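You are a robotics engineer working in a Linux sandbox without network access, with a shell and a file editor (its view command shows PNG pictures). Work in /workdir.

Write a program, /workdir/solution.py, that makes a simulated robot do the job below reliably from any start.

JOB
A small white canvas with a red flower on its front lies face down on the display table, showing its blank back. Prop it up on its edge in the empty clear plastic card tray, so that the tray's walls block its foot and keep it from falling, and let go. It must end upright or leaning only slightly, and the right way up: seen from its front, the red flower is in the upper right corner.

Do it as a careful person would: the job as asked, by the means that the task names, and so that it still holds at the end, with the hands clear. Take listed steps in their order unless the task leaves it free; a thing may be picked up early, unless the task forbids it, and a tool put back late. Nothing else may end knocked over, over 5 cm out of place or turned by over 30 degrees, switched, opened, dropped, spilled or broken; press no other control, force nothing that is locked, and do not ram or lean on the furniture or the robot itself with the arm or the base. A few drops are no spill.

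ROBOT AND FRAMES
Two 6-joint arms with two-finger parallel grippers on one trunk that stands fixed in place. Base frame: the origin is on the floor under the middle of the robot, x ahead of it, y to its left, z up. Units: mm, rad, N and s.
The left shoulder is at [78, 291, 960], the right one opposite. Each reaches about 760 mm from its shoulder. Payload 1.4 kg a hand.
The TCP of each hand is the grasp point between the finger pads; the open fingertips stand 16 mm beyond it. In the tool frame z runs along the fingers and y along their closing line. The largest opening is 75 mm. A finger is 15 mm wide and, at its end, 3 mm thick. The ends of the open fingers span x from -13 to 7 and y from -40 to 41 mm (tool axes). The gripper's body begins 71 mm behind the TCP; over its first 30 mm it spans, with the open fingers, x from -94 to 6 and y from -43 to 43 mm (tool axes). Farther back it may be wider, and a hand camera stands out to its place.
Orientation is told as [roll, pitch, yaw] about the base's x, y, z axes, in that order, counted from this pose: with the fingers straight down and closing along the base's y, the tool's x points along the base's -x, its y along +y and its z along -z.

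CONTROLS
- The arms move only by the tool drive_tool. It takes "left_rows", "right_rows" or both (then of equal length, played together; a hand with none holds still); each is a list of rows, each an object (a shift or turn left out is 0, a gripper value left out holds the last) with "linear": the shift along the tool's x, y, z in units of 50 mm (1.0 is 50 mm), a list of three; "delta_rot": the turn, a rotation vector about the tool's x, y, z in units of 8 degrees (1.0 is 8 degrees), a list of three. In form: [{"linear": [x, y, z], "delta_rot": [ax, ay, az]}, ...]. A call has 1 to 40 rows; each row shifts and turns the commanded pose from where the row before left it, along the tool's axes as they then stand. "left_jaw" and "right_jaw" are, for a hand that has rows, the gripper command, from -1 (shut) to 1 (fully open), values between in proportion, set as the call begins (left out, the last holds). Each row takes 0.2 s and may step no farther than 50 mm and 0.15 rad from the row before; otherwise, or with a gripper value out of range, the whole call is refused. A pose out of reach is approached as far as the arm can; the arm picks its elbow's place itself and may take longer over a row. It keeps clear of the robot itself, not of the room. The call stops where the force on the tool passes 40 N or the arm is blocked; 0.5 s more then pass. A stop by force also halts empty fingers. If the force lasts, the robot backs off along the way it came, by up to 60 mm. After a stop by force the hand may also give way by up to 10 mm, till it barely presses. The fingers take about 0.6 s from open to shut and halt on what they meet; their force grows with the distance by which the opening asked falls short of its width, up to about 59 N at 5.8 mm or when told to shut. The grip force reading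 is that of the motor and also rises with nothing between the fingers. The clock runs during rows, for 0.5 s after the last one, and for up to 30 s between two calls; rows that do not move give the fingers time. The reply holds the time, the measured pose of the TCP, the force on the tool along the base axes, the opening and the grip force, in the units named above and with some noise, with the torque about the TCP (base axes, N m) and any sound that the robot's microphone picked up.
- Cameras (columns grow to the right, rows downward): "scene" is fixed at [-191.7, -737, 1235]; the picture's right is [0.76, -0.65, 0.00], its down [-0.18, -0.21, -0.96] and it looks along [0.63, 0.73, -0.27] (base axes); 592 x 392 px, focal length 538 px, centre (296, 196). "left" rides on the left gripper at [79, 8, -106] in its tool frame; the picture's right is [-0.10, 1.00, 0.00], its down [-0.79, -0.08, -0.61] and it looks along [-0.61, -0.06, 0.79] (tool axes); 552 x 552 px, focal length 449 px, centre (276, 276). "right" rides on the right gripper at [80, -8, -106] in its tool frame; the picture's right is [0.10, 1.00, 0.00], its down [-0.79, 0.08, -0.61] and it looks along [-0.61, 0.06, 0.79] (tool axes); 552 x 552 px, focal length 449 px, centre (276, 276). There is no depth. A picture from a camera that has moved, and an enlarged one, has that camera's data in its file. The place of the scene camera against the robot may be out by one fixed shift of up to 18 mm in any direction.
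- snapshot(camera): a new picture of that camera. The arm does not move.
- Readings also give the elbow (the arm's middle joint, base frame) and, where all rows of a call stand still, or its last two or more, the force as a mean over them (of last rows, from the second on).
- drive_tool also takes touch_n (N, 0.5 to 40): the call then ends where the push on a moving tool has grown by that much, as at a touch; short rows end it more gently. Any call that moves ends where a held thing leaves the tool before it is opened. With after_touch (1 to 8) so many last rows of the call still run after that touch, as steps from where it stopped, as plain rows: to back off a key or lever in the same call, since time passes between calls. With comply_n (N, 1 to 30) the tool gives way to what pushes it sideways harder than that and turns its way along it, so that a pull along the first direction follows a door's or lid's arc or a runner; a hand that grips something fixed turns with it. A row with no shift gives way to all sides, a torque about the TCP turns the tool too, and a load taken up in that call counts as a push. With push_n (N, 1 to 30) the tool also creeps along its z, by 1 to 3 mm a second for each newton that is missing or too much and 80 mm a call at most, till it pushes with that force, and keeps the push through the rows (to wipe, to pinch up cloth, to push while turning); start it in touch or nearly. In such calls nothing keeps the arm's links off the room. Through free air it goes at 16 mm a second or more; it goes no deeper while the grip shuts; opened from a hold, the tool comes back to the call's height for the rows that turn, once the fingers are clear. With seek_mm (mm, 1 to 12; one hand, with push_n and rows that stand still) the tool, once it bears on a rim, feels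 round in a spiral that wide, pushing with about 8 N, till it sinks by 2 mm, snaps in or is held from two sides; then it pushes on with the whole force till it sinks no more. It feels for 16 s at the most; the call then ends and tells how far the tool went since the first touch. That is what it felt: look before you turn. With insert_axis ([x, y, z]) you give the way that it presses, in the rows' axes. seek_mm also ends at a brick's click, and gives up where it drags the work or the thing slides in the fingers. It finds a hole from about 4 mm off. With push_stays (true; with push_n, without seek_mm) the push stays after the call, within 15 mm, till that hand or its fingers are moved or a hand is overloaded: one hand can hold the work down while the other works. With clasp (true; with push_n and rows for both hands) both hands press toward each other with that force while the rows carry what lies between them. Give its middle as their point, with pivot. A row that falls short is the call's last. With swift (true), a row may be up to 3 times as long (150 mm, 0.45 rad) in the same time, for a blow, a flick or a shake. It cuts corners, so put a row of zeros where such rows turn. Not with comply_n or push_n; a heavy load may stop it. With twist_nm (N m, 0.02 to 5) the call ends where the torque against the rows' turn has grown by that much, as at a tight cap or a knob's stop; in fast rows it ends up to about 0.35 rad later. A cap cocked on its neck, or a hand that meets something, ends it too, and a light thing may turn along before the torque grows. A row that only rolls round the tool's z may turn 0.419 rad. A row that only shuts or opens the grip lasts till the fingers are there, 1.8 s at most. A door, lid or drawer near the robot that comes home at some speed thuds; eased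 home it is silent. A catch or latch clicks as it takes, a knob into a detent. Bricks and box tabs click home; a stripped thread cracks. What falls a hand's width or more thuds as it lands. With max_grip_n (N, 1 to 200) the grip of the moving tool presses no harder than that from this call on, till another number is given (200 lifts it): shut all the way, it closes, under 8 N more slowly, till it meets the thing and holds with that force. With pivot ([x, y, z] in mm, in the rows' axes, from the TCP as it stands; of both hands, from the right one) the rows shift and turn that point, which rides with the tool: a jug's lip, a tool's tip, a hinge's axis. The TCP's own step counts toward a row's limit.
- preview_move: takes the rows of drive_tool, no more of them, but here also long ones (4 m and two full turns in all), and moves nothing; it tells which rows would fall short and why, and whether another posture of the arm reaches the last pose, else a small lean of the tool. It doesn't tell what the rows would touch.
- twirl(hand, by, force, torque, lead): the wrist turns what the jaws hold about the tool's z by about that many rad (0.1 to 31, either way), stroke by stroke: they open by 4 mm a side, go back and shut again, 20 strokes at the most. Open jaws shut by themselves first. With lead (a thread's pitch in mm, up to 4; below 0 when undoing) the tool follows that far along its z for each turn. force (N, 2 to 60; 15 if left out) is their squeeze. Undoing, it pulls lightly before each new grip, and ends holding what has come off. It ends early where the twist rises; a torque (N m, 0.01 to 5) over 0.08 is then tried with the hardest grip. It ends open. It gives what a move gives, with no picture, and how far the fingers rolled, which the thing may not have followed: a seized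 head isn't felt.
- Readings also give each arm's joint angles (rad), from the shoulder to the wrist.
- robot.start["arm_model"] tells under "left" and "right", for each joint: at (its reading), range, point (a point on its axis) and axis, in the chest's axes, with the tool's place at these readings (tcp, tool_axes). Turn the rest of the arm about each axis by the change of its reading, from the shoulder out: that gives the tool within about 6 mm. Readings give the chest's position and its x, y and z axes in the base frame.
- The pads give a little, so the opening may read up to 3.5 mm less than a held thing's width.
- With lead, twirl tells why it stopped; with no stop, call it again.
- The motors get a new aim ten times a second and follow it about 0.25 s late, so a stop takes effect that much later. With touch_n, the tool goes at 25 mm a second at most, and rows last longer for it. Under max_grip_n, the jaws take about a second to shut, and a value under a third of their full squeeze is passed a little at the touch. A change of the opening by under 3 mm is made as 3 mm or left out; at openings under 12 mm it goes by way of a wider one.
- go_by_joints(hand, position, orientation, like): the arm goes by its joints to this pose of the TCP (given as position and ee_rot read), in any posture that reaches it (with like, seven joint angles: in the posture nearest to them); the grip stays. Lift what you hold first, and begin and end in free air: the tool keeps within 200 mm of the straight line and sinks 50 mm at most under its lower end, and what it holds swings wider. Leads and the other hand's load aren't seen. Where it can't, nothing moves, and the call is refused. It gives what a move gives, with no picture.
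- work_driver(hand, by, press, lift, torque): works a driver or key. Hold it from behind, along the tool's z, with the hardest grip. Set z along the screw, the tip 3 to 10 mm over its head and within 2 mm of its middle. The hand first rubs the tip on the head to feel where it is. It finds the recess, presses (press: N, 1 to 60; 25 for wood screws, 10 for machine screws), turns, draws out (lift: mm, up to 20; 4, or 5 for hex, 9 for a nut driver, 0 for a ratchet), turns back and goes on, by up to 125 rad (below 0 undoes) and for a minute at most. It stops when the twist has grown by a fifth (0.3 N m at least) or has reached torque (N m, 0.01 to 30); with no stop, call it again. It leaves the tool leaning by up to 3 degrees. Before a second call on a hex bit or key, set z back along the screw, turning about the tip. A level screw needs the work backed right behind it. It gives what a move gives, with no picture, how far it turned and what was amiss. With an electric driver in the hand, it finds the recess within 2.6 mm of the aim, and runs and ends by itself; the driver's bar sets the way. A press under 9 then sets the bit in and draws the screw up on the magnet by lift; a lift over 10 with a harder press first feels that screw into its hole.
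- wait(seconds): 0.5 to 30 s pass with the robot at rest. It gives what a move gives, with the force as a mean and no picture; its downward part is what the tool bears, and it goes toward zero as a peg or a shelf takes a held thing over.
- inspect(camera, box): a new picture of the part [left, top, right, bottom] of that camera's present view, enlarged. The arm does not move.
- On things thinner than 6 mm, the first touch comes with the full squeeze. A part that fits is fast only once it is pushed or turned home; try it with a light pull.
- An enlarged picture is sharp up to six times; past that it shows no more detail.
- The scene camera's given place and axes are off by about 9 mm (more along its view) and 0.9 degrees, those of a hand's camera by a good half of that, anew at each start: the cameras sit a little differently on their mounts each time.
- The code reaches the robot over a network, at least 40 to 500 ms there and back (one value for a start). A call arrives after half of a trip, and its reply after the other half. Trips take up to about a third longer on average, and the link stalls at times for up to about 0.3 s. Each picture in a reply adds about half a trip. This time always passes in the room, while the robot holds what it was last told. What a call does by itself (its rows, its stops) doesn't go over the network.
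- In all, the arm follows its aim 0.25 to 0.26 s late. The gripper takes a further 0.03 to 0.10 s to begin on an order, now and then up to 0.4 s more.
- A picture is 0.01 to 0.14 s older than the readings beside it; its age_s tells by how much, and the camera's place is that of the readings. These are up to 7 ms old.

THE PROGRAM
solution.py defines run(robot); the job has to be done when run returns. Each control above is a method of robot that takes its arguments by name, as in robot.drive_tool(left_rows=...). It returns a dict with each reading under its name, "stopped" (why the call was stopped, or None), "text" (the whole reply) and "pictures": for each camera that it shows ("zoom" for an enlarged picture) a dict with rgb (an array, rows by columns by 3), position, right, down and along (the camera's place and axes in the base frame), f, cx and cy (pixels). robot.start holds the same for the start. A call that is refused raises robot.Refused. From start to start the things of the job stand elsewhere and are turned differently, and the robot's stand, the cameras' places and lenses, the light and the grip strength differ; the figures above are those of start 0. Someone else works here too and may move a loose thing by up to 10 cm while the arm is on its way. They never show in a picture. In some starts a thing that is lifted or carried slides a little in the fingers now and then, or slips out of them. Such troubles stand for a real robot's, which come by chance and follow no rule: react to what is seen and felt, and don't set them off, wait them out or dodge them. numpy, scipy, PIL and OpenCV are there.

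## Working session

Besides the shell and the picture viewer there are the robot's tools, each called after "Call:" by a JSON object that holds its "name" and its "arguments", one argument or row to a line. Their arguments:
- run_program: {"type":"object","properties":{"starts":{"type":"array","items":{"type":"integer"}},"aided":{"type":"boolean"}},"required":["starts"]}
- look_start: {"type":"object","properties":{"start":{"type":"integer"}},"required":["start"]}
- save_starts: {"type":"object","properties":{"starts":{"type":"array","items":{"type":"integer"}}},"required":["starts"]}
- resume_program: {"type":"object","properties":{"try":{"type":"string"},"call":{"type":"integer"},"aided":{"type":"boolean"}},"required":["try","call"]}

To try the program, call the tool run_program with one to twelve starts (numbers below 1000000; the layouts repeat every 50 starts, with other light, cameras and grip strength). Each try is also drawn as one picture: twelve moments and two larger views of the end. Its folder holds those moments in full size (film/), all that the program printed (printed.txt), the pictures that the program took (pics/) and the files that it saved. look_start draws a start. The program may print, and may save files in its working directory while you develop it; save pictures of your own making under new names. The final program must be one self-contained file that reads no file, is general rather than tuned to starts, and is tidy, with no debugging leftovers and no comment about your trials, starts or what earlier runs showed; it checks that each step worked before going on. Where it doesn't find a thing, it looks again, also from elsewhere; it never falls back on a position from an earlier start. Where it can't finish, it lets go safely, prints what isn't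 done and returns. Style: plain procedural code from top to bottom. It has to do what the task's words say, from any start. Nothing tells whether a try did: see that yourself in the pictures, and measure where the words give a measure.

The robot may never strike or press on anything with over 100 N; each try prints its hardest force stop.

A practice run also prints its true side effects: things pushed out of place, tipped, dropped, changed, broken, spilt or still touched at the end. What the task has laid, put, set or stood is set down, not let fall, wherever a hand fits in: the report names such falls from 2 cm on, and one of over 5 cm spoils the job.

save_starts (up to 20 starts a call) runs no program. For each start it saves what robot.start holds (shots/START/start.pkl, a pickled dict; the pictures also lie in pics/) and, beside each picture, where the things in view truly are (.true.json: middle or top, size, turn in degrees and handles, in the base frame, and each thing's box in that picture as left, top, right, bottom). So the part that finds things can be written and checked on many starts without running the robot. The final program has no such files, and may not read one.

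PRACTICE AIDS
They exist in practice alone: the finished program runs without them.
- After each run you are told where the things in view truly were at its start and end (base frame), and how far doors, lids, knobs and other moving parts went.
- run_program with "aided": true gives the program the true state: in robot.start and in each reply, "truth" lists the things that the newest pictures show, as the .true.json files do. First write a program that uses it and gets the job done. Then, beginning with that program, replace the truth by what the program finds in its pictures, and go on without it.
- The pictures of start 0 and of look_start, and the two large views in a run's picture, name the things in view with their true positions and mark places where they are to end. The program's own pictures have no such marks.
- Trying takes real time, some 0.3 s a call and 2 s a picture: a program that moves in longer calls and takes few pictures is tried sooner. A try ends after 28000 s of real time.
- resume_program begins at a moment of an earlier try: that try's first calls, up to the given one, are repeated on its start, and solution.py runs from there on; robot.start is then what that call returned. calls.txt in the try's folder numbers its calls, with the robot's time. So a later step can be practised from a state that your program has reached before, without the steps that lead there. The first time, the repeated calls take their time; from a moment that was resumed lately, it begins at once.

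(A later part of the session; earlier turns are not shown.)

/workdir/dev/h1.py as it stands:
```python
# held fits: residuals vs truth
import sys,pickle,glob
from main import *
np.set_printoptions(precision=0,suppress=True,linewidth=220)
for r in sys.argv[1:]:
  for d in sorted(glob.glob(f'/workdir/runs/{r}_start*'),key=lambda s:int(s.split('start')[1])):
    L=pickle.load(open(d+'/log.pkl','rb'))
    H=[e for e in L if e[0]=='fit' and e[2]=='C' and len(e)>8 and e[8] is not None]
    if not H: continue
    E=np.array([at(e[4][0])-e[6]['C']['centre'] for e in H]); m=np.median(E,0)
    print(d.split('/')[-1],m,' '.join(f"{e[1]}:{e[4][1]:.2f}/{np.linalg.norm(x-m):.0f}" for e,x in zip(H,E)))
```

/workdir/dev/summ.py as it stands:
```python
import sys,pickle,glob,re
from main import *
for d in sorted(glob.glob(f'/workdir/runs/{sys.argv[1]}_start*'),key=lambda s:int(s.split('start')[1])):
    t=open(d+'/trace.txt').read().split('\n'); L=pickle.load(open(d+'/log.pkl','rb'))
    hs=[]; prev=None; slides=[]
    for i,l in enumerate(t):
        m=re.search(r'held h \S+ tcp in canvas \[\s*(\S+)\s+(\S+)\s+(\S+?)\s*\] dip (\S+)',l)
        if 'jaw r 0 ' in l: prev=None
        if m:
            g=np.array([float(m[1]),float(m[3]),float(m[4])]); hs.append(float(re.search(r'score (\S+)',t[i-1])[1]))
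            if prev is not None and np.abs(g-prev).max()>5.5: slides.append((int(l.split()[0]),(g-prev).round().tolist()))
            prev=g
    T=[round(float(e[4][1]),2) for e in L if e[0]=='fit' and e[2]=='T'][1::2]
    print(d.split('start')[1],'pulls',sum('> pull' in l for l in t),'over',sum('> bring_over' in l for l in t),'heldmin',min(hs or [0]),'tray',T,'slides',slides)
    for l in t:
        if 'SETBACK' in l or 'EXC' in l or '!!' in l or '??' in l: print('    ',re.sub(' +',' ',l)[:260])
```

Call:
{"name": "run_program", "arguments": {
  "starts": [5,28,21,33,26,32,36,37],
  "aided": true
}}

```text
start 5: the program ran to its end; ended at 280 s after 123 calls; force stops 0; side effects: canvas red flower on the floor; canvas red flower was dropped, not set down; picture: runs/027_start5/film.png
truly, at the start (base frame, mm): red flower canvas middle [643.0, 31.0, 752.0], turned 180.0 degrees; right card tray top [640.0, -105.0, 742.0], turned 88.0 degrees; right acrylic card tray middle [640.0, -105.0, 785.0], turned 88.0 degrees; contact card bundle middle [661.0, -239.0, 773.0], turned -104.0 degrees; black loop flower middle [664.0, -363.0, 836.0], turned -89.0 degrees; business card stand middle [661.0, -239.0, 760.0], turned -104.0 degrees; picture sign middle [714.0, -252.0, 826.0], turned -104.0 degrees; workshop flyer pad middle [743.0, 202.0, 887.0], turned -95.0 degrees
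truly, at the end (base frame, mm): right card tray top [640.0, -105.0, 742.0], turned 88.0 degrees; black loop flower middle [664.0, -363.0, 836.0], turned -89.0 degrees; wire flower middle [630.0, 466.0, 771.0], turned -102.0 degrees; contact card bundle middle [661.0, -239.0, 773.0], turned -104.0 degrees; small clear bottle middle [684.0, -388.0, 789.0], turned -90.0 degrees; picture sign middle [714.0, -252.0, 826.0], turned -104.0 degrees; wire flower middle [680.0, 369.0, 762.0], turned -90.0 degrees; business card stand middle [661.0, -239.0, 760.0], turned -104.0 degrees; workshop flyer pad middle [743.0, 202.0, 887.0], turned -95.0 degrees; clipboard middle [746.0, 202.0, 889.0], turned -95.0 degrees; right acrylic card tray middle [640.0, -105.0, 785.0], turned 88.0 degrees; potted scarlet roses middle [685.0, 559.0, 813.0], turned -90.0 degrees; clipboard clip middle [788.0, 199.0, 1015.0], turned to -1.1 degrees (shut -3.0, open 25.0); mixed rose bunch middle [823.0, -366.0, 955.0], turned -90.0 degrees
truly, parts that move: clipboard clip turns from -3 (shut) to 25 (open) degrees: -1.1 at the start, -1.1 to -1.1 on the way, -1.1 at the end
Setback: stopped in row 14 (right hand): the held thing left the tool; the commanded pose is now the measured one.
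Setback: the canvas was not where it had been seen.
Setback: the canvas was not where it had been seen.
Setback: the canvas and the tray were not found.
Setback: the canvas and the tray were not found.
Not done: the canvas does not stand upright in the tray.

start 28: the program ran to its end; ended at 188 s after 89 calls; force stops 0; side effects: none; picture: runs/027_start28/film.png
truly, at the start (base frame, mm): red flower canvas middle [593.0, 31.0, 752.0], turned 180.0 degrees; right card tray top [629.0, -104.0, 742.0], turned 92.0 degrees; black loop flower middle [614.0, -363.0, 836.0], turned -89.0 degrees; contact card bundle middle [611.0, -239.0, 773.0], turned -104.0 degrees; right acrylic card tray middle [629.0, -104.0, 785.0], turned 92.0 degrees; workshop flyer pad middle [693.0, 202.0, 887.0], turned -95.0 degrees; picture sign middle [664.0, -252.0, 826.0], turned -104.0 degrees; business card stand middle [611.0, -239.0, 760.0], turned -104.0 degrees; clipboard middle [697.0, 202.0, 889.0], turned -95.0 degrees; clipboard clip middle [738.0, 199.0, 1015.0], turned to -1.1 degrees (shut -3.0, open 25.0); wire easel middle [709.0, 201.0, 834.0], turned -95.0 degrees
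truly, at the end (base frame, mm): red flower canvas middle [629.0, -102.0, 804.0], turned -99.0 degrees; right card tray top [628.0, -102.0, 742.0], turned 90.0 degrees; black loop flower middle [614.0, -363.0, 836.0], turned -89.0 degrees; contact card bundle middle [611.0, -239.0, 773.0], turned -104.0 degrees; small clear bottle middle [634.0, -388.0, 789.0], turned -90.0 degrees; picture sign middle [664.0, -252.0, 826.0], turned -104.0 degrees; business card stand middle [611.0, -239.0, 760.0], turned -104.0 degrees; workshop flyer pad middle [693.0, 202.0, 887.0], turned -95.0 degrees; clipboard middle [696.0, 202.0, 889.0], turned -95.0 degrees; clipboard clip middle [738.0, 199.0, 1015.0], turned to -1.1 degrees (shut -3.0, open 25.0); mixed rose bunch middle [773.0, -366.0, 955.0], turned -90.0 degrees; wire easel middle [709.0, 201.0, 834.0], turned -95.0 degrees; right acrylic card tray middle [628.0, -102.0, 785.0], turned 90.0 degrees; gold-necked bottle middle [776.0, -386.0, 869.0], turned -90.0 degrees
truly, parts that move: clipboard clip turns from -3 (shut) to 25 (open) degrees: -1.1 at the start, -1.1 to -1.1 on the way, -1.1 at the end
Setback: a pose is out of reach of the right arm.
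Setback while letting go: a pose is out of reach of the right arm.
Done: the canvas stands upright in the tray.

start 21: the program ran to its end; ended at 156 s after 73 calls; force stops 0; side effects: none; picture: runs/027_start21/film.png
truly, at the start (base frame, mm): red flower canvas middle [593.0, 31.0, 752.0], turned 180.0 degrees; right card tray top [634.0, -110.0, 742.0], turned 151.0 degrees; contact card bundle middle [611.0, -239.0, 773.0], turned -104.0 degrees; black loop flower middle [614.0, -363.0, 836.0], turned -89.0 degrees; right acrylic card tray middle [634.0, -110.0, 785.0], turned 151.0 degrees; picture sign middle [664.0, -252.0, 826.0], turned -104.0 degrees; business card stand middle [611.0, -239.0, 760.0], turned -104.0 degrees; workshop flyer pad middle [693.0, 202.0, 887.0], turned -95.0 degrees; clipboard middle [697.0, 202.0, 889.0], turned -95.0 degrees; clipboard clip middle [738.0, 199.0, 1015.0], turned to -1.1 degrees (shut -3.0, open 25.0); wire easel middle [709.0, 201.0, 834.0], turned -95.0 degrees
truly, at the end (base frame, mm): red flower canvas middle [636.0, -103.0, 804.0], turned 152.0 degrees; right card tray top [631.0, -107.0, 742.0], turned 152.0 degrees; right acrylic card tray middle [631.0, -107.0, 785.0], turned 152.0 degrees; contact card bundle middle [611.0, -239.0, 773.0], turned -104.0 degrees; picture sign middle [664.0, -252.0, 826.0], turned -104.0 degrees; business card stand middle [611.0, -239.0, 760.0], turned -104.0 degrees; workshop flyer pad middle [693.0, 202.0, 887.0], turned -95.0 degrees; clipboard middle [696.0, 202.0, 889.0], turned -95.0 degrees; clipboard clip middle [738.0, 199.0, 1015.0], turned to -1.1 degrees (shut -3.0, open 25.0); wire flower middle [630.0, 369.0,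 762.0], turned -90.0 degrees; wire flower middle [580.0, 466.0, 771.0], turned -102.0 degrees; wire easel middle [709.0, 201.0, 834.0], turned -95.0 degrees; black loop flower middle [614.0, -363.0, 836.0], turned -89.0 degrees; ribbed blue vase middle [850.0, -106.0, 863.0], turned -90.0 degrees; white dahlia bouquet middle [838.0, -86.0, 988.0], turned -90.0 degrees; small clear bottle middle [634.0, -388.0, 789.0], turned -90.0 degrees
truly, parts that move: clipboard clip turns from -3 (shut) to 25 (open) degrees: -1.1 at the start, -1.1 to -1.1 on the way, -1.1 at the end
Done: the canvas stands upright in the tray.

start 33: the program ran to its end; ended at 172 s after 87 calls; force stops 0; side effects: none; picture: runs/027_start33/film.png
truly, at the start (base frame, mm): red flower canvas middle [642.0, -19.0, 752.0], turned -180.0 degrees; right card tray top [751.0, -110.0, 742.0], turned 1.0 degrees; contact card bundle middle [661.0, -289.0, 773.0], turned -104.0 degrees
truly, at the end (base frame, mm): red flower canvas middle [751.0, -114.0, 804.0], turned -179.0 degrees; right card tray top [748.0, -112.0, 742.0], turned 1.0 degrees; right acrylic card tray middle [748.0, -112.0, 785.0], turned 1.0 degrees; picture sign middle [714.0, -302.0, 826.0], turned -104.0 degrees; contact card bundle middle [661.0, -289.0, 773.0], turned -104.0 degrees; workshop flyer pad middle [743.0, 152.0, 887.0], turned -95.0 degrees; clipboard middle [746.0, 152.0, 889.0], turned -95.0 degrees; business card stand middle [661.0, -289.0, 760.0], turned -104.0 degrees; wire flower middle [680.0, 319.0, 762.0], turned -90.0 degrees; clipboard clip middle [788.0, 149.0, 1015.0], turned to -1.1 degrees (shut -3.0, open 25.0); wire flower middle [630.0, 416.0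, 771.0], turned -102.0 degrees; ribbed blue vase middle [900.0, -156.0, 863.0], turned -90.0 degrees; white dahlia bouquet middle [888.0, -136.0, 988.0], turned -90.0 degrees; wire easel middle [759.0, 151.0, 834.0], turned -95.0 degrees; black loop flower middle [664.0, -413.0, 836.0], turned -89.0 degrees; potted scarlet roses middle [685.0, 509.0, 813.0], turned -90.0 degrees
truly, parts that move: clipboard clip turns from -3 (shut) to 25 (open) degrees: -1.1 at the start, -1.1 to -1.1 on the way, -1.1 at the end; card spinner carousel turns from 0 (shut) to 360 (open) degrees: 0 at the start, 0 to 0 on the way, 0 at the end
Done: the canvas stands upright in the tray.

start 26: the program ran to its end; ended at 161 s after 75 calls; force stops 0; side effects: none; picture: runs/027_start26/film.png
truly, at the start (base frame, mm): red flower canvas middle [593.0, 31.0, 752.0], turned 180.0 degrees; right card tray top [606.0, -112.0, 742.0], turned 157.0 degrees; right acrylic card tray middle [606.0, -112.0, 785.0], turned 157.0 degrees; contact card bundle middle [611.0, -239.0, 773.0], turned -104.0 degrees; black loop flower middle [614.0, -363.0, 836.0], turned -89.0 degrees; workshop flyer pad middle [693.0, 202.0, 887.0], turned -95.0 degrees; picture sign middle [664.0, -252.0, 826.0], turned -104.0 degrees; clipboard middle [697.0, 202.0, 889.0], turned -95.0 degrees; business card stand middle [611.0, -239.0, 760.0], turned -104.0 degrees; clipboard clip middle [738.0, 199.0, 1015.0], turned to -1.1 degrees (shut -3.0, open 25.0); wire easel middle [709.0, 201.0, 834.0], turned -95.0 degrees
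truly, at the end (base frame, mm): red flower canvas middle [609.0, -103.0, 804.0], turned 158.0 degrees; right card tray top [606.0, -109.0, 742.0], turned 158.0 degrees; right acrylic card tray middle [606.0, -109.0, 785.0], turned 158.0 degrees; contact card bundle middle [611.0, -239.0, 773.0], turned -104.0 degrees; picture sign middle [664.0, -252.0, 826.0], turned -104.0 degrees; business card stand middle [611.0, -239.0, 760.0], turned -104.0 degrees; workshop flyer pad middle [693.0, 202.0, 887.0], turned -95.0 degrees; clipboard middle [696.0, 202.0, 889.0], turned -95.0 degrees; clipboard clip middle [738.0, 199.0, 1015.0], turned to -1.1 degrees (shut -3.0, open 25.0); black loop flower middle [614.0, -363.0, 836.0], turned -89.0 degrees; wire easel middle [709.0, 201.0, 834.0], turned -95.0 degrees; ribbed blue vase middle [850.0, -106.0, 863.0], turned -90.0 degrees; white dahlia bouquet middle [838.0, -86.0, 988.0], turned -90.0 degrees; small clear bottle middle [634.0, -388.0, 789.0], turned -90.0 degrees; black pen middle [802.0, -275.0, 745.0], turned -72.0 degrees; gold-necked bottle middle [776.0, -386.0, 869.0], turned -90.0 degrees
truly, parts that move: clipboard clip turns from -3 (shut) to 25 (open) degrees: -1.1 at the start, -1.1 to -1.1 on the way, -1.1 at the end
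Done: the canvas stands upright in the tray.

start 32: the program ran to its end; ended at 179 s after 84 calls; force stops 0; side effects: none; picture: runs/027_start32/film.png
truly, at the start (base frame, mm): red flower canvas middle [592.0, -19.0, 752.0], turned 180.0 degrees; right card tray top [629.0, -162.0, 742.0], turned 160.0 degrees; black loop flower middle [614.0, -413.0, 836.0], turned -89.0 degrees; contact card bundle middle [611.0, -289.0, 773.0], turned -104.0 degrees; picture sign middle [664.0, -302.0, 826.0], turned -104.0 degrees; business card stand middle [611.0, -289.0, 760.0], turned -104.0 degrees; right acrylic card tray middle [629.0, -162.0, 785.0], turned 160.0 degrees; workshop flyer pad middle [693.0, 152.0, 887.0], turned -95.0 degrees; clipboard middle [696.0, 152.0, 889.0], turned -95.0 degrees; clipboard clip middle [738.0, 149.0, 1015.0], turned to -1.1 degrees (shut -3.0, open 25.0); small clear bottle middle [634.0, -438.0, 789.0], turned -90.0 degrees; wire easel middle [709.0, 151.0, 834.0], turned -95.0 degrees
truly, at the end (base frame, mm): red flower canvas middle [628.0, -155.0, 804.0], turned 161.0 degrees; right card tray top [624.0, -159.0, 742.0], turned 161.0 degrees; right acrylic card tray middle [624.0, -159.0, 785.0], turned 161.0 degrees; contact card bundle middle [611.0, -289.0, 773.0], turned -104.0 degrees; picture sign middle [664.0, -302.0, 826.0], turned -104.0 degrees; business card stand middle [611.0, -289.0, 760.0], turned -104.0 degrees; workshop flyer pad middle [693.0, 152.0, 887.0], turned -95.0 degrees; clipboard middle [696.0, 152.0, 889.0], turned -95.0 degrees; clipboard clip middle [738.0, 149.0, 1015.0], turned to -1.1 degrees (shut -3.0, open 25.0); black loop flower middle [614.0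, -413.0, 836.0], turned -89.0 degrees; wire easel middle [709.0, 151.0, 834.0], turned -95.0 degrees; ribbed blue vase middle [850.0, -156.0, 863.0], turned -90.0 degrees; white dahlia bouquet middle [838.0, -136.0, 988.0], turned -90.0 degrees; small clear bottle middle [634.0, -438.0, 789.0], turned -90.0 degrees; black pen middle [802.0, -325.0, 745.0], turned -72.0 degrees; gold-necked bottle middle [776.0, -436.0, 869.0], turned -90.0 degrees
truly, parts that move: clipboard clip turns from -3 (shut) to 25 (open) degrees: -1.1 at the start, -1.1 to -1.1 on the way, -1.1 at the end; card spinner carousel turns from 0 (shut) to 360 (open) degrees: 0 at the start, 0 to 0 on the way, 0 at the end
Done: the canvas stands upright in the tray.

start 36: the program ran to its end; ended at 130 s after 67 calls; force stops 0; side effects: none; picture: runs/027_start36/film.png
truly, at the start (base frame, mm): red flower canvas middle [592.0, -19.0, 752.0], turned -180.0 degrees; right card tray top [701.0, -110.0, 742.0], turned 1.0 degrees; contact card bundle middle [611.0, -289.0, 773.0], turned -104.0 degrees; picture sign middle [664.0, -302.0, 826.0], turned -104.0 degrees; business card stand middle [611.0, -289.0, 760.0], turned -104.0 degrees; black loop flower middle [614.0, -413.0, 836.0], turned -89.0 degrees; workshop flyer pad middle [693.0, 152.0, 887.0], turned -95.0 degrees; clipboard middle [696.0, 152.0, 889.0], turned -95.0 degrees
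truly, at the end (base frame, mm): red flower canvas middle [702.0, -119.0, 804.0], turned -179.0 degrees; right card tray top [699.0, -111.0, 742.0], turned 1.0 degrees; right acrylic card tray middle [699.0, -111.0, 785.0], turned 1.0 degrees; picture sign middle [664.0, -302.0, 826.0], turned -104.0 degrees; contact card bundle middle [611.0, -289.0, 773.0], turned -104.0 degrees; business card stand middle [611.0, -289.0, 760.0], turned -104.0 degrees; workshop flyer pad middle [693.0, 152.0, 887.0], turned -95.0 degrees; clipboard middle [696.0, 152.0, 889.0], turned -95.0 degrees; clipboard clip middle [738.0, 149.0, 1015.0], turned to -1.1 degrees (shut -3.0, open 25.0); ribbed blue vase middle [850.0, -156.0, 863.0], turned -90.0 degrees; wire flower middle [630.0, 319.0, 762.0], turned -90.0 degrees; white dahlia bouquet middle [838.0, -136.0, 988.0], turned -90.0 degrees; wire flower middle [580.0, 416.0, 771.0], turned -102.0 degrees; black loop flower middle [614.0, -413.0, 836.0], turned -89.0 degrees; wire easel middle [709.0, 151.0, 834.0], turned -95.0 degrees; potted scarlet roses middle [635.0, 509.0, 813.0], turned -90.0 degrees
truly, parts that move: clipboard clip turns from -3 (shut) to 25 (open) degrees: -1.1 at the start, -1.1 to -1.1 on the way, -1.1 at the end
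Done: the canvas stands upright in the tray.

start 37: the program ran to its end; ended at 149 s after 76 calls; force stops 0; side effects: none; picture: runs/027_start37/film.png
truly, at the start (base frame, mm): red flower canvas middle [592.0, 31.0, 752.0], turned -180.0 degrees; right card tray top [701.0, -60.0, 742.0], turned 1.0 degrees; contact card bundle middle [611.0, -239.0, 773.0], turned -104.0 degrees; black loop flower middle [614.0, -363.0, 836.0], turned -89.0 degrees; picture sign middle [664.0, -252.0, 826.0], turned -104.0 degrees; business card stand middle [611.0, -239.0, 760.0], turned -104.0 degrees
truly, at the end (base frame, mm): red flower canvas middle [703.0, -65.0, 804.0], turned -180.0 degrees; right card tray top [700.0, -61.0, 742.0], turned 1.0 degrees; right acrylic card tray middle [700.0, -61.0, 785.0], turned 1.0 degrees; picture sign middle [664.0, -252.0, 826.0], turned -104.0 degrees; contact card bundle middle [611.0, -239.0, 773.0], turned -104.0 degrees; workshop flyer pad middle [693.0, 202.0, 887.0], turned -95.0 degrees; clipboard middle [696.0, 202.0, 889.0], turned -95.0 degrees; business card stand middle [611.0, -239.0, 760.0], turned -104.0 degrees; clipboard clip middle [738.0, 199.0, 1015.0], turned to -1.1 degrees (shut -3.0, open 25.0); ribbed blue vase middle [850.0, -106.0, 863.0], turned -90.0 degrees; white dahlia bouquet middle [838.0, -86.0, 988.0], turned -90.0 degrees; wire flower middle [630.0, 369.0, 762.0], turned -90.0 degrees; wire flower middle [580.0, 466.0, 771.0], turned -102.0 degrees; black loop flower middle [614.0, -363.0, 836.0], turned -89.0 degrees; wire easel middle [709.0, 201.0, 834.0], turned -95.0 degrees; green flower card middle [825.0, 439.0, 1019.0], turned -90.0 degrees
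truly, parts that move: clipboard clip turns from -3 (shut) to 25 (open) degrees: -1.1 at the start, -1.1 to -1.1 on the way, -1.1 at the end
Done: the canvas stands upright in the tray.
```

```bash
cd /workdir/dev; python summ.py 027; python h1.py 027
```

```text
5 pulls 2 over 0 heldmin 1.72 tray [1.08, 0.78, 0.57, 0.66, 0.55] slides []
      52 125.9 !! stopped in row 14 (right hand): the held thing left the tool; the commanded pose is now the measured one {'heard': 'thud'}
      52 125.9 SETBACK stopped in row 14 (right hand): the held thing left the tool; the commanded pose is now the measured one ['do_job', 'set_into_tray', 'carry', 'go', 'drive'] C=[300, -18, 75] y-7.0 t113 T=[640, -105, 785] y88.0 t0
      67 158.3 SETBACK the canvas was not where it had been seen ['do_job', 'start_watching', 'find_again'] C=[301, -15, 77] y-3.0 t114 T=[640, -105, 785] y88.0 t0
      79 182.7 SETBACK the canvas was not where it had been seen ['do_job', 'start_watching', 'find_again'] C=[301, -15, 77] y-3.0 t114 T=[640, -105, 785] y88.0 t0
      99 229.7 SETBACK the canvas and the tray were not found ['do_job', 'survey'] C=[301, -15, 77] y-3.0 t114 T=[640, -105, 785] y88.0 t0
     119 274.8 SETBACK the canvas and the tray were not found ['do_job', 'survey'] C=[301, -15, 77] y-3.0 t114 T=[640, -105, 785] y88.0 t0
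21 pulls 2 over 1 heldmin 1.58 tray [1.25, 1.11, 1.15, 0.68] slides [(66, [-11.0, 6.0, 2.0])]
26 pulls 2 over 1 heldmin 1.67 tray [1.37, 1.25, 1.15, 0.94] slides [(53, [-6.0, 2.0, -0.0]), (67, [0.0, -9.0, -1.0]), (69, [0.0, 9.0, 1.0])]
28 pulls 3 over 1 heldmin 1.88 tray [1.21, 1.09, 1.2, 1.39] slides []
      79 168.1 SETBACK a pose is out of reach of the right arm ['do_job', 'set_into_tray', 'release', 'go'] C=[629, -102, 804] y-99.0 t0 T=[628, -102, 785] y90.0 t0
32 pulls 3 over 1 heldmin 1.72 tray [1.32, 1.22, 1.26, 0.85] slides []
33 pulls 2 over 1 heldmin 1.57 tray [0.8, 1.04, 0.89, 0.66, 0.81, 0.35] slides []
36 pulls 1 over 1 heldmin 1.64 tray [1.01, 0.85, 0.44, 0.59, 0.45] slides []
37 pulls 2 over 1 heldmin 1.73 tray [1.2, 1.12, 1.12, 0.63] slides []
027_start5 [ 7. -5.  3.] 43:1.67/0 43:1.72/0 45:1.89/0 47:1.83/0
027_start21 [17. 11.  1.] 41:1.82/4 41:1.91/5 43:1.95/5 45:1.94/5 51:1.80/6 53:1.88/1 57:1.92/1 60:1.89/3 62:1.94/2 64:1.95/2 66:1.52/12 66:1.58/17
027_start26 [23.  1. -2.] 41:1.79/7 41:1.87/8 43:1.88/8 45:1.96/8 51:1.86/8 53:1.88/1 57:1.87/1 61:1.91/2 63:1.93/2 65:1.95/2 67:1.67/7 69:1.88/2
027_start28 [14. -8.  2.] 50:1.87/3 50:1.91/3 53:1.97/4 55:1.98/3 61:1.88/3 63:1.93/1 68:1.95/2 71:1.96/0 73:1.95/1 75:1.88/2 77:1.91/3
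027_start32 [ -5. -14.   1.] 51:1.85/4 51:1.88/4 53:1.95/4 55:1.94/4 61:1.72/4 63:1.89/1 67:1.88/1 71:1.87/1 73:1.93/1 75:1.95/2 77:1.95/1
027_start33 [13.  6.  1.] 54:1.88/2 54:1.89/2 56:1.96/2 58:1.87/3 64:1.98/3 66:1.97/1 70:1.93/2 74:1.91/1 76:1.96/1 78:1.74/1 80:1.58/1 80:1.57/1
027_start36 [ 8. 11.  1.] 33:1.79/6 33:1.86/4 35:1.89/3 37:1.89/3 43:1.92/4 45:1.94/1 49:1.87/1 52:1.79/3 54:1.81/3 56:1.93/3 58:1.75/3 60:1.64/3
027_start37 [-5. -4.  2.] 41:1.85/7 41:1.89/3 44:1.95/3 46:1.93/3 52:1.94/3 54:1.93/2 58:1.90/2 61:1.82/1 63:1.96/1 65:1.89/2 67:1.76/3 69:1.73/2
```

```bash
cd /workdir/dev; ls; wc -l parts/*; cat build.sh; cat tr.sh
```

```text
__pycache__
aik.py
base.py
build.sh
cross.py
data.py
e1.py
e2.py
e3.py
e4.py
e5.py
e6.py
e7.py
f2.py
feas.py
h1.py
h2.py
h3.py
j1.py
kin.py
lays.py
main.py
mont.py
parts
parts_v2
plan.py
plan2.py
rel.py
show.py
summ.py
t1.py
t2.py
t3.py
t4.py
t5.py
t6.py
t7.py
t8.py
t9.py
tr.sh
v1.py
v2.py
v3.py
v4.py
v5.py
vis.py
wrap.py
x1.py
x2.py
x3.py
  129 parts/a_geometry.py
  142 parts/b_arms.py
  250 parts/c_vision.py
  503 parts/d_job.py
 1024 total
#!/bin/bash
cd /workdir/dev; cat parts/*.py > main.py
if [ "$1" = final ]; then cp main.py ../solution.py; else cat main.py wrap.py $1 > ../solution.py; fi
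python -m pyflakes main.py 2>/dev/null || python -m py_compile main.py
#!/bin/bash
# tr.sh RUN_START [from call] [to call] : compact trace
awk -v a=${2:-0} -v b=${3:-9999} '$1>=a && $1<=b' /workdir/runs/${1%_*}_start${1#*_}/trace.txt | sed -e 's/  */ /g; s/\[ /[/g; s/\.0 t/ t/g; s/ spare / s/; s/deg//; s/ moved [0-9.\/]*//; s/tcp in canvas //; s/, /,/g' | cut -c1-170
```

```bash
cd /workdir/dev; cat parts/a_geometry.py parts/b_arms.py
```

```text
"""Stand the face-down flower canvas upright in the clear card tray.

The left hand draws the canvas part way over the table's edge and then watches with its camera.
The right hand takes the canvas by its faces, stands it up, takes it again from above and sets it
into the tray. Lengths are in mm. A pose is a 4 x 4 matrix. The canvas's axes are x along its
width, y out of its front and z to the top of the picture; the tray's are x along it and y
toward its tall wall.
"""
import itertools
from types import SimpleNamespace

import cv2
import numpy as np
from scipy.ndimage import gaussian_filter1d
from scipy.spatial.transform import Rotation

X, Y, Z = np.eye(3)
TABLE = 740.0
HALF = np.array([54.0, 12.5, 61.0])
CANVAS_BOXES = [[(-53.7, -12.3, -60.7), (53.7, 9.3, 60.7)]]
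FLOWER_ANGLE = -15.0
TRAY_FLOOR = 2.5
OVER_WALL = 115.0
TRAY_BOXES = [[(-59.1, -30.2, 1.3), (59.1, 30.2, 1.3)],
              [(-59.1, 29.7, 2), (59.1, 29.7, 89.5)],
              [(-59.1, -29.7, 2), (59.1, -29.7, 21.5)],
              [(-58.6, -28.3, 2), (-58.6, 28.3, 59.7)],
              [(58.6, -28.3, 2), (58.6, 28.3, 59.7)]]
TIP_ANGLE = 12.0
OVER_EDGE = 20.0
HAND_HULL = [(x, side * y, z) for side in (-1, 1) for xs, y, z in (((-15, 9), 17, 18), ((-96, 10), 45, -71), ((-96, 10), 45, -200))
             for x in xs]
CANVAS_HULL = (HALF + 2) * list(itertools.product((-1, 1), repeat=3))
FINGERTIP = np.array([7.0, 0.0, 16.0])
JOINTS = [0, 1, 3, 4, 5, 6]
JOINT_LAG = np.array([3.3, 13, 7.5, 7, 4.5, 4.5]) / 1000
LOAD_SAG = np.array([0, -6, -4, -13, 0, 0]) / 1000
PROFILE_STEP = 0.35


class Setback(Exception):
    """A step did not work out; the job goes on from a fresh look."""


# Geometry

def unit(v):
    return v / (np.linalg.norm(v, axis=-1, keepdims=True) + 1e-12)


def turn(vector):
    return cv2.Rodrigues(np.asarray(vector, float))[0]


def turn_of(R):
    return Rotation.from_matrix(R).as_rotvec()


def about(axis, degrees):
    return turn(np.radians(degrees) * axis)


def heading_of(v):
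    return np.degrees(np.arctan2(v[1], v[0]))


def pose(R=np.eye(3), position=(0, 0, 0)):
    T = np.eye(4)
    T[:3, :3], T[:3, 3] = R, position
    return T


def rot(T):
    return T[:3, :3]


def at(T, local=(0, 0, 0)):
    return np.asarray(local, float) @ rot(T).T + T[:3, 3]


def moved(T, shift):
    return pose(rot(T), at(T) + shift)


def inverse(T):
    return np.linalg.inv(T)


def between(A, B, share):
    R = turn(share * turn_of(rot(B) @ rot(A).T)) @ rot(A)
    return pose(R, at(A) + share * (at(B) - at(A)))


def apart(A, B):
    """Distance in mm and angle in degrees between two poses."""
    return np.linalg.norm(at(A) - at(B)), np.degrees(np.linalg.norm(turn_of(rot(A) @ rot(B).T)))


def close(A, B, mm, degrees):
    distance, angle = apart(A, B)
    return distance <= mm and angle <= degrees


def pointing(heading, dip):
    """Tool axes with the fingers along a heading, dipped below level, closing sideways."""
    return about(Z, heading) @ about(Y, 90 + dip)


def height(canvas):
    """How far the canvas's lowest corner is above the table."""
    return at(canvas)[2] - np.abs(rot(canvas)[2]) @ HALF - TABLE


def at_height(canvas, clearance):
    return moved(canvas, (clearance - height(canvas)) * Z)


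def lies(canvas):
    return abs(canvas[2, 1]) > 0.7


def at_rest(canvas):
    """The canvas set squarely on the table on the face that is most nearly down."""
    up = rot(canvas)[:, np.abs(rot(canvas)[2]).argmax()]
    axis = np.cross(up * np.sign(up[2]), Z)
    R = turn(unit(axis) * np.arcsin(np.linalg.norm(axis))) @ rot(canvas)
    return at_height(pose(R, at(canvas)), 0)


# Arms

def make_arm(robot, name):
    start = robot.start
    model = {key: np.array(value, float) for key, value in start['arm_model'][name].items()}
    arm = SimpleNamespace(
        robot=robot, name=name, chest=pose(np.array(start['chest axes']).T, start['chest position']),
        axes=unit(model['axis'][JOINTS]), points=model['point'][JOINTS], home=model['at'][JOINTS],
        limits=model['range'][JOINTS].T, tool=pose(model['tool_axes'].T, model['tcp']),
        sag=np.zeros(6), tilt=np.eye(3), offset=np.zeros(3), grip=None)
    upper, fore = unit(np.diff(arm.points[1:4], axis=0))
    arm.straight = arm.home[2] - np.arccos(upper @ fore)
    take_readings(arm, start)
    arm.aim = arm.q.copy()
    arm.lens = start['pictures'][name]
    arm.camera = inverse(forward(arm, arm.q)[0]) @ camera_pose(arm.lens)
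    return arm


def take_readings(arm, reply):
    arm.q = np.array(reply[arm.name + '_joint angles'], float)[JOINTS]
    arm.width = reply[arm.name + '_width']


def forward(arm, q):
    """The tool's pose by the motors at the joint angles q, and the joints' axes and places."""
    R, t = rot(arm.chest), at(arm.chest)
    axes, points = [], []
    for axis, point, change in zip(arm.axes, arm.points, q - arm.home):
        axes.append(R @ axis)
        points.append(R @ point + t)
        R = R @ turn(axis * change)
        t = points[-1] - R @ point
    return pose(R, t) @ arm.tool, np.array(axes), np.array(points)


def hand(arm):
    """The tool's pose, corrected by what the cameras have shown."""
    T = forward(arm, arm.q)[0]
    return pose(arm.tilt @ rot(T), at(T) + arm.offset)


def correct(arm, true_hand):
    T = forward(arm, arm.q)[0]
    arm.tilt, arm.offset = rot(true_hand) @ rot(T).T, at(true_hand) - at(T)


def solve(arm, goal):
    """Joint angles for a tool pose, and the degrees to spare there (negative if out of reach)."""
    R, position = arm.tilt.T @ rot(goal), at(goal) - arm.offset
    lowest, highest = arm.limits.copy()
    lowest[2] = arm.straight + 0.2
    answers = []
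    for q in (np.array([0.5, 1.0, 1.3, 0.0, 1.57, 0.0]), arm.q):
        for _ in range(40):
            T, axes, points = forward(arm, q)
            error = np.r_[(position - at(T)) / 200, turn_of(R @ rot(T).T)]
            J = np.hstack([np.cross(axes, at(T) - points) / 200, axes])
            step = np.linalg.solve(J @ J.T + 1e-3 * np.eye(6), J @ error)
            before, q = q, np.clip(q + step * min(1, 0.4 / (np.abs(step).max() + 1e-9)), lowest, highest)
            if np.abs(q - before).max() < 1e-4:
                break
        spare = np.minimum(q - lowest, highest - q) * [1, 1, 0.4, 1, 1, 1]
        answers.append((q, np.degrees(spare.min() - np.linalg.norm(error))))
        if answers[-1][1] > -10:
            break
    return max(answers, key=lambda answer: answer[1])


def easiest(arm, options, poses_of, wanted=5):
    """The first option whose poses all leave the joints room, or else the best one in reach."""
    best, most = None, 0
    for option in options:
        spare = 90
        for goal in poses_of(option):
            spare = min(spare, solve(arm, goal)[1])
            if spare <= most:
                break
        if spare >= wanted:
            return option
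        if spare > most:
            best, most = option, spare
    if best is None:
        raise Setback(f'the work is out of reach of the {arm.name} arm')
    return best


def drive(arm, rows, jaw=None, **limits):
    if jaw is not None:
        limits[arm.name + '_jaw'] = jaw
    for first in range(0, len(rows), 40):
        reply = arm.robot.drive_tool(**{arm.name + '_rows': rows[first:first + 40]}, **limits)
        take_readings(arm, reply)
        if reply['stopped'] or 'out of reach' in reply['text']:
            arm.aim = arm.q.copy()
            raise Setback(reply['stopped'] or f'the {arm.name} arm fell short')


def open_to(arm, width, **limits):
    drive(arm, [{}] * 2, jaw=width / 37.5 - 1, **limits)


def rows_to(arm, aim, pace):
    """Rows that take the commanded joint angles straight to a new aim."""
    aim, count = np.clip(aim, *(arm.limits + [[0.01], [-0.01]])), 1
    while True:
        path = [forward(arm, angles)[0] for angles in np.linspace(arm.aim, aim, count + 1)]
        steps = [inverse(A) @ B for A, B in zip(path, path[1:])]
        if all(close(step, pose(), pace, min(0.3 * pace, 8)) for step in steps):
            break
        count += 1 + count // 4
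    arm.aim = aim
    return [{'linear': (at(step) / 50).tolist(), 'delta_rot': (turn_of(rot(step)) / np.radians(8)).tolist()}
            for step in steps if not close(step, pose(), 0.01, 0.01)]


def go(arm, *goals, pace=25, free=True):
    """Move through tool poses, aiming each soft joint past its goal by its friction and its sag."""
    answers = [solve(arm, goal) for goal in goals]
    if min(spare for _, spare in answers) < -3:
        raise Setback(f'a pose is out of reach of the {arm.name} arm')
    rows, q = [], arm.q
    sag = arm.sag + (0 if arm.grip is None else LOAD_SAG)
    for wanted, _ in answers:
        way = np.sign(wanted - q) * (np.abs(wanted - q) > 0.2 * JOINT_LAG)
        taut = np.where(way, q + sag + way * JOINT_LAG, arm.aim)
        rows += rows_to(arm, taut, 25) + rows_to(arm, taut + wanted - q, pace)
        q = wanted
    drive(arm, rows + [{}])
    if free:
        arm.sag = np.clip(arm.sag + 0.3 * np.abs(way) * (q - arm.q), -0.03, 0.03)


def settle(arm, *goals, pace=25, within=3.0):
    """Move, then repeat the last pose till the readings agree with it."""
    go(arm, *goals, pace=pace)
    for _ in range(4):
        if close(hand(arm), goals[-1], within, 1.2):
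            break
        go(arm, goals[-1], pace=pace)
```

```bash
cd /workdir/dev; cat parts/c_vision.py
```

```text
# Pictures

def camera_pose(picture):
    return pose(np.array([picture['right'], picture['down'], picture['along']]).T, picture['position'])


def view_of(arm, picture):
    return SimpleNamespace(rgb=np.asarray(picture['rgb']), pose=hand(arm) @ arm.camera, f=picture['f'],
                           centre=np.array([picture['cx'], picture['cy']]))


def look(arm):
    return view_of(arm, arm.robot.snapshot(camera=arm.name)['pictures'][arm.name])


def look_closely(arm, target, radius):
    """An enlarged picture of what lies within a radius of a point."""
    whole = view_of(arm, arm.lens)
    size = len(whole.rgb)
    half = min(whole.f * radius / np.linalg.norm(target - at(whole.pose)), size / 2)
    middle = np.clip(project(whole, target), half, size - half)
    box = np.round(np.r_[middle - half, middle + half]).astype(int).tolist()
    return view_of(arm, arm.robot.inspect(camera=arm.name, box=box)['pictures']['zoom'])


def viewpoint(arm, target, distance, heading, down, off_axis):
    """The tool pose from which its camera sees a target some degrees off its axis, clear of the fingers."""
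    ray = pointing(heading, down)[:, 2]
    R = pointing(heading, down + np.degrees(np.arccos(arm.camera[2, 2])) - off_axis)
    return pose(R, target - distance * ray - R @ at(arm.camera))


def project(view, points):
    local = (points - at(view.pose)) @ rot(view.pose)
    return view.centre + view.f * local[..., :2] / np.maximum(local[..., 2:], 1.0)


def sample(view, image, points):
    pixels = (project(view, points) - 0.5).reshape(len(points), -1, 2).astype(np.float32)
    values = cv2.remap(image, pixels, None, cv2.INTER_LINEAR, borderMode=cv2.BORDER_CONSTANT, borderValue=[np.nan] * 4)
    return values.reshape(points.shape[:-1] + image.shape[2:])


def channels(view, where, blur):
    """Log brightness, greenness and warmth, blurred by so many mm at the given point."""
    r, g, b = np.log(view.rgb.astype(np.float32) + 10).transpose(2, 0, 1)
    pixels = blur * view.f / np.linalg.norm(where - at(view.pose))
    return cv2.GaussianBlur(np.dstack([(r + g + b) / 3, g - 0.75 * r - 0.25 * b, r - b]), (0, 0), max(0.6, pixels))


def without(view, image, corners):
    """The image with a body blanked out, so that its edges are not taken for another thing's."""
    outline = cv2.convexHull(project(view, corners).astype(np.int32))
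    hidden = cv2.fillConvexPoly(np.zeros(image.shape[:2], np.uint8), outline, 1)
    image = image.copy()
    image[hidden > 0] = np.nan
    return image


def edge_pieces(boxes, length):
    """The edges of boxes cut into pieces: middle, half of the piece, and the two faces' normals."""
    pieces = []
    for (low, high), k in itertools.product(np.array(boxes, float), range(3)):
        i, j = (k + 1) % 3, (k + 2) % 3
        count = round((high[k] - low[k]) / length)
        axes = np.eye(3)
        for side_i, side_j, n in itertools.product((-1, 1), (-1, 1), range(count)):
            where = np.zeros(3)
            where[[i, j, k]] = (side_i + 1) / 2, (side_j + 1) / 2, (n + 0.5) / count
            pieces.append([low + where * (high - low), axes[k] * (high[k] - low[k]) / count / 2,
                           side_i * axes[i], side_j * axes[j]])
    return np.array(pieces)


CANVAS = edge_pieces(CANVAS_BOXES, 16)
TRAY = np.array([piece for piece in edge_pieces(TRAY_BOXES, 20) if piece[0, 2] != 2])


def seen_pieces(view, model, T, inner):
    """The model's outline in a view, with or without its inner edges, and the way across each piece."""
    middle, half, first, second = (model @ rot(T).T).transpose(1, 0, 2)
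    middle = middle + at(T)
    ray = unit(middle - at(view.pose))
    facing = ((first * ray).sum(1) < 0).astype(int) + ((second * ray).sum(1) < 0)
    across = np.cross(half, ray)
    keep = (facing >= 1 if inner else facing == 1) & (np.linalg.norm(across, axis=1) > 2)
    across = unit(across) * np.sign((across * (first + second)).sum(1))[:, None]
    return middle[keep], half[keep], across[keep]


def search(view, model, feature, poses, reach, gap, count):
    """Slide poses over the table; give those whose outlines have most of the feature inside and least outside."""
    steps = np.arange(-reach, reach + 1, 5.0)
    shifts = np.stack(np.meshgrid(steps, steps, [0.0]), -1).reshape(-1, 3)
    scores = []
    for T in poses:
        middle, _, across = seen_pieces(view, model, T, False)
        points = shifts[:, None] + middle
        contrast = sample(view, feature, points - gap * across) - sample(view, feature, points + gap * across)
        scores.append(np.nan_to_num(np.clip(contrast, -1, 1)).mean(1))
    scores, found = np.array(scores), []
    for _ in range(count):
        k, i = np.unravel_index(scores.argmax(), scores.shape)
        found.append(moved(poses[k], shifts[i]))
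        alike = [apart(T, poses[k])[1] < 20 for T in poses]
        scores[np.ix_(alike, np.linalg.norm(shifts - shifts[i], axis=1) < 15)] = -1
    return found


def edge_strength(view, image, model, T, reach):
    """How much of an edge the picture shows at each offset across each piece of the model."""
    middle, half, across = seen_pieces(view, model, T, model is CANVAS)
    count = round(reach / PROFILE_STEP) + 1
    offsets = np.arange(-count, count + 1) * PROFILE_STEP
    points = (middle[:, None, None] + offsets[:, None, None] * across[:, None, None]
              + np.linspace(-0.9, 0.9, 24)[:, None] * half[:, None, None])
    profile = sample(view, image, points).mean(2)
    slope = np.nan_to_num(profile[:, :-2] - profile[:, 2:])
    if model is CANVAS:
        strength = np.linalg.norm(slope, axis=2) / 0.06
    else:
        energy = np.minimum((slope[..., 0] / 0.01) ** 2, 40) + np.clip(slope[..., 1] / 0.003, 0, 3) ** 2
        strength = np.sqrt(gaussian_filter1d(energy, 1 / PROFILE_STEP, axis=1, mode='nearest')) / 4
    return middle, across, offsets[1:-1], strength


def stepped(T, step):
    return pose(turn(np.radians(step[3:])) @ rot(T), at(T) + step[:3])


def leeway_axes(guess, leeway):
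    """A leeway, told in mm and then degrees (along the guess, across it, up), as six steps in the base's axes."""
    return np.kron(np.eye(2), about(Z, heading_of(rot(guess)[:, 0]))) * leeway


def refine(view, image, model, guess, leeway, start=None):
    """Fit the model's edges to the picture's within a leeway of a guess; from a start, if one is known more closely."""
    axes = leeway_axes(guess, leeway)
    T, prior = guess if start is None else start, inverse(axes @ axes.T)
    for spread in (4, 4, 2.5, 1.5, 1, 0.7, 0.7)[0 if start is None else 2:]:
        middle, across, offsets, strength = edge_strength(view, image, model, T, 3 * spread + 3)
        before, after = np.roll(strength, 1, 1), np.roll(strength, -1, 1)
        peaks = (strength >= before) * (strength > after) * np.minimum(strength, 1) ** 2
        peaks[:, [0, -1]] = 0
        curve = np.minimum(before - 2 * strength + after, -1e-6)
        places = offsets + PROFILE_STEP * np.clip(0.5 * (before - after) / curve, -0.5, 0.5)
        J = np.hstack([across, np.radians(np.cross(middle - at(T), across))])
        drift = np.r_[at(T) - at(guess), np.degrees(turn_of(rot(T) @ rot(guess).T))]
        step = np.zeros(6)
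        for _ in range(6):
            near = peaks * np.exp(-0.5 * ((places - (J @ step)[:, None]) / spread) ** 2)
            total = near.sum(1)
            weight = total / (total + 0.15) / spread ** 2
            aim = (near * places).sum(1) / (total + 1e-9)
            step = np.linalg.solve((J.T * weight) @ J + prior, J.T @ (weight * aim) - prior @ drift)
        T = stepped(T, step)
    _, _, offsets, strength = edge_strength(view, image, model, T, 8)
    on_edge = np.abs(offsets) < 0.8
    energy = strength ** 2 + 0.003
    contrast = energy[:, on_edge].mean(1) / np.quantile(energy, 0.6, axis=1)
    clearness = np.log(0.3 + 0.7 * contrast).clip(max=2)[strength[:, on_edge].any(1)]
    return T, clearness.sum() / max(len(clearness), 0.6 * len(strength)) - 0.01 * drift @ prior @ drift


def best_fit(view, model, guesses, leeway, hidden=None):
    """The best fit from several guesses and its score: near 0 for none, 2 for clear edges all round."""
    image = channels(view, at(guesses[0]), 0.3)
    if hidden is not None:
        image = without(view, image, hidden)
    return max((refine(view, image, model, guess, leeway) for guess in guesses), key=lambda fit: fit[1])


def fit_canvas(view, guess, leeway, hidden=None):
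    """The best fit of the canvas near one guess, picked from many poses within the leeway, and its score."""
    image = channels(view, at(guess), 0.3)
    if hidden is not None:
        image = without(view, image, hidden)
    middle, across, offsets, strength = edge_strength(view, image, CANVAS, guess, 3 * max(leeway))
    reward = gaussian_filter1d(np.minimum(strength, 1), 1 / PROFILE_STEP, axis=1)
    reward -= gaussian_filter1d(reward, 6 / PROFILE_STEP, axis=1)
    draws = np.random.default_rng(0).normal(size=(60000, 6)) * np.linspace(0.2, 1.2, 60000)[:, None]
    steps = draws @ leeway_axes(guess, leeway).T
    shifts = steps @ np.hstack([across, np.radians(np.cross(middle - at(guess), across))]).T
    index = np.clip((shifts - offsets[0]) / PROFILE_STEP + 0.5, 0, len(offsets) - 1).astype(int)
    totals = reward[np.arange(len(reward)), index].sum(1)
    fits = []
    for _ in range(20):
        best = totals.argmax()
        fits.append(refine(view, image, CANVAS, guess, leeway, stepped(guess, steps[best])))
        totals[np.abs(shifts - shifts[best]).max(1) < 4] = -np.inf
    return max(fits, key=lambda fit: fit[1])


def find_canvas(view, around, reach, lying):
    """The best fit of a canvas that lies, or stands, within reach of a point, and its score."""
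    image = channels(view, around, 2.8)
    pale = (image[..., 0] + 0.5 * image[..., 2]) / 0.25
    poses = [at_rest(pose(about(Z, angle) @ about(X, -90 * lying), around)) for angle in range(-88, 90, 8)]
    guesses = search(view, CANVAS, pale, poses, reach, 7, 6)
    if lying:
        guesses += [guess @ pose(about(Y, 90)) for guess in guesses]
    return best_fit(view, CANVAS, guesses, [50, 50, 25, 4, 4, 30])


def tray_guesses(view, around, reach, hidden):
    fine, wide = channels(view, around, 1.6), channels(view, around, 4)
    busy = cv2.blur(np.abs(fine - wide) @ np.float32([1 / 0.12, 1 / 0.03, 1 / 0.04]), (5, 5))
    tint = np.where(busy < 1, fine[..., 1] / 0.015, np.float32(np.nan))
    poses = [pose(about(Z, angle), [*around[:2], TABLE]) for angle in range(0, 360, 8)]
    return search(view, TRAY, without(view, tint, hidden), poses, reach, 4, 8)


def find_table_edge(view, canvas, guess, reach, swing):
    """The table's front edge, a mild step in smooth cloth, as a pose with x pointing onto the table."""
    depths, along = np.arange(-reach - 10, reach + 10, 0.5), np.arange(-240, 240, 3.0)
    image = without(view, channels(view, at(canvas), 0.6), at(canvas, CANVAS_HULL))
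    beside = guess @ pose(position=at(inverse(guess) @ canvas) * Y)
    best, most = None, 0.12
    for angle in np.arange(-swing, swing + 0.1, 0.5):
        line = beside @ pose(about(Z, angle))
        rows = sample(view, image, at(line, depths[:, None, None] * X + along[:, None] * Y))
        jump = np.nan_to_num(rows[:-6] - rows[6:]).reshape(len(depths) - 6, -1, 16, 3)
        size = np.linalg.norm(np.clip(jump / [0.06, 0.03, 0.03], -2, 2).mean(2), axis=2)
        size = np.minimum(size, 1) + 0.2 * size
        mild = np.abs(jump[..., 0]).mean(2) < 0.5
        scores = gaussian_filter1d(((size - gaussian_filter1d(size, 24, axis=0)) * mild).mean(1), 2)
        if scores.max() > most:
            best, most = line @ pose(position=depths[scores.argmax() + 3] * X), scores.max()
    return best


def by_flower(view, canvas):
    """The canvas's pose as the red flower shows it; None if the face toward the camera has no flower."""
    if rot(canvas)[:, 1] @ (at(view.pose) - at(canvas)) < 0:
        canvas = canvas @ pose(about(Z, 180))
    x, z = np.meshgrid(np.arange(-50, 51, 2.0), np.arange(-56, 57, 2.0))
    points = np.dstack([x, np.full(x.shape, HALF[1]), z])
    colours = sample(view, channels(view, at(canvas), 1.0), at(canvas, points))
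    colours -= np.nanmedian(colours, axis=(0, 1))
    red = (colours[..., 1] < -0.3) & (colours[..., 2] > 0.4)
    if red.mean() < 0.04:
        return None
    angle = np.degrees(np.arctan2(x[red].mean(), z[red].mean())) - FLOWER_ANGLE
    return canvas @ pose(about(Y, 90 * round(angle / 90)))


def alike(canvas, model):
    """Of the four poses in which the canvas has the same outline, the one nearest to a given one."""
    poses = [canvas] + [canvas @ pose(about(axis, 180)) for axis in (X, Y, Z)]
    return min(poses, key=lambda T: apart(T, model)[1])
```

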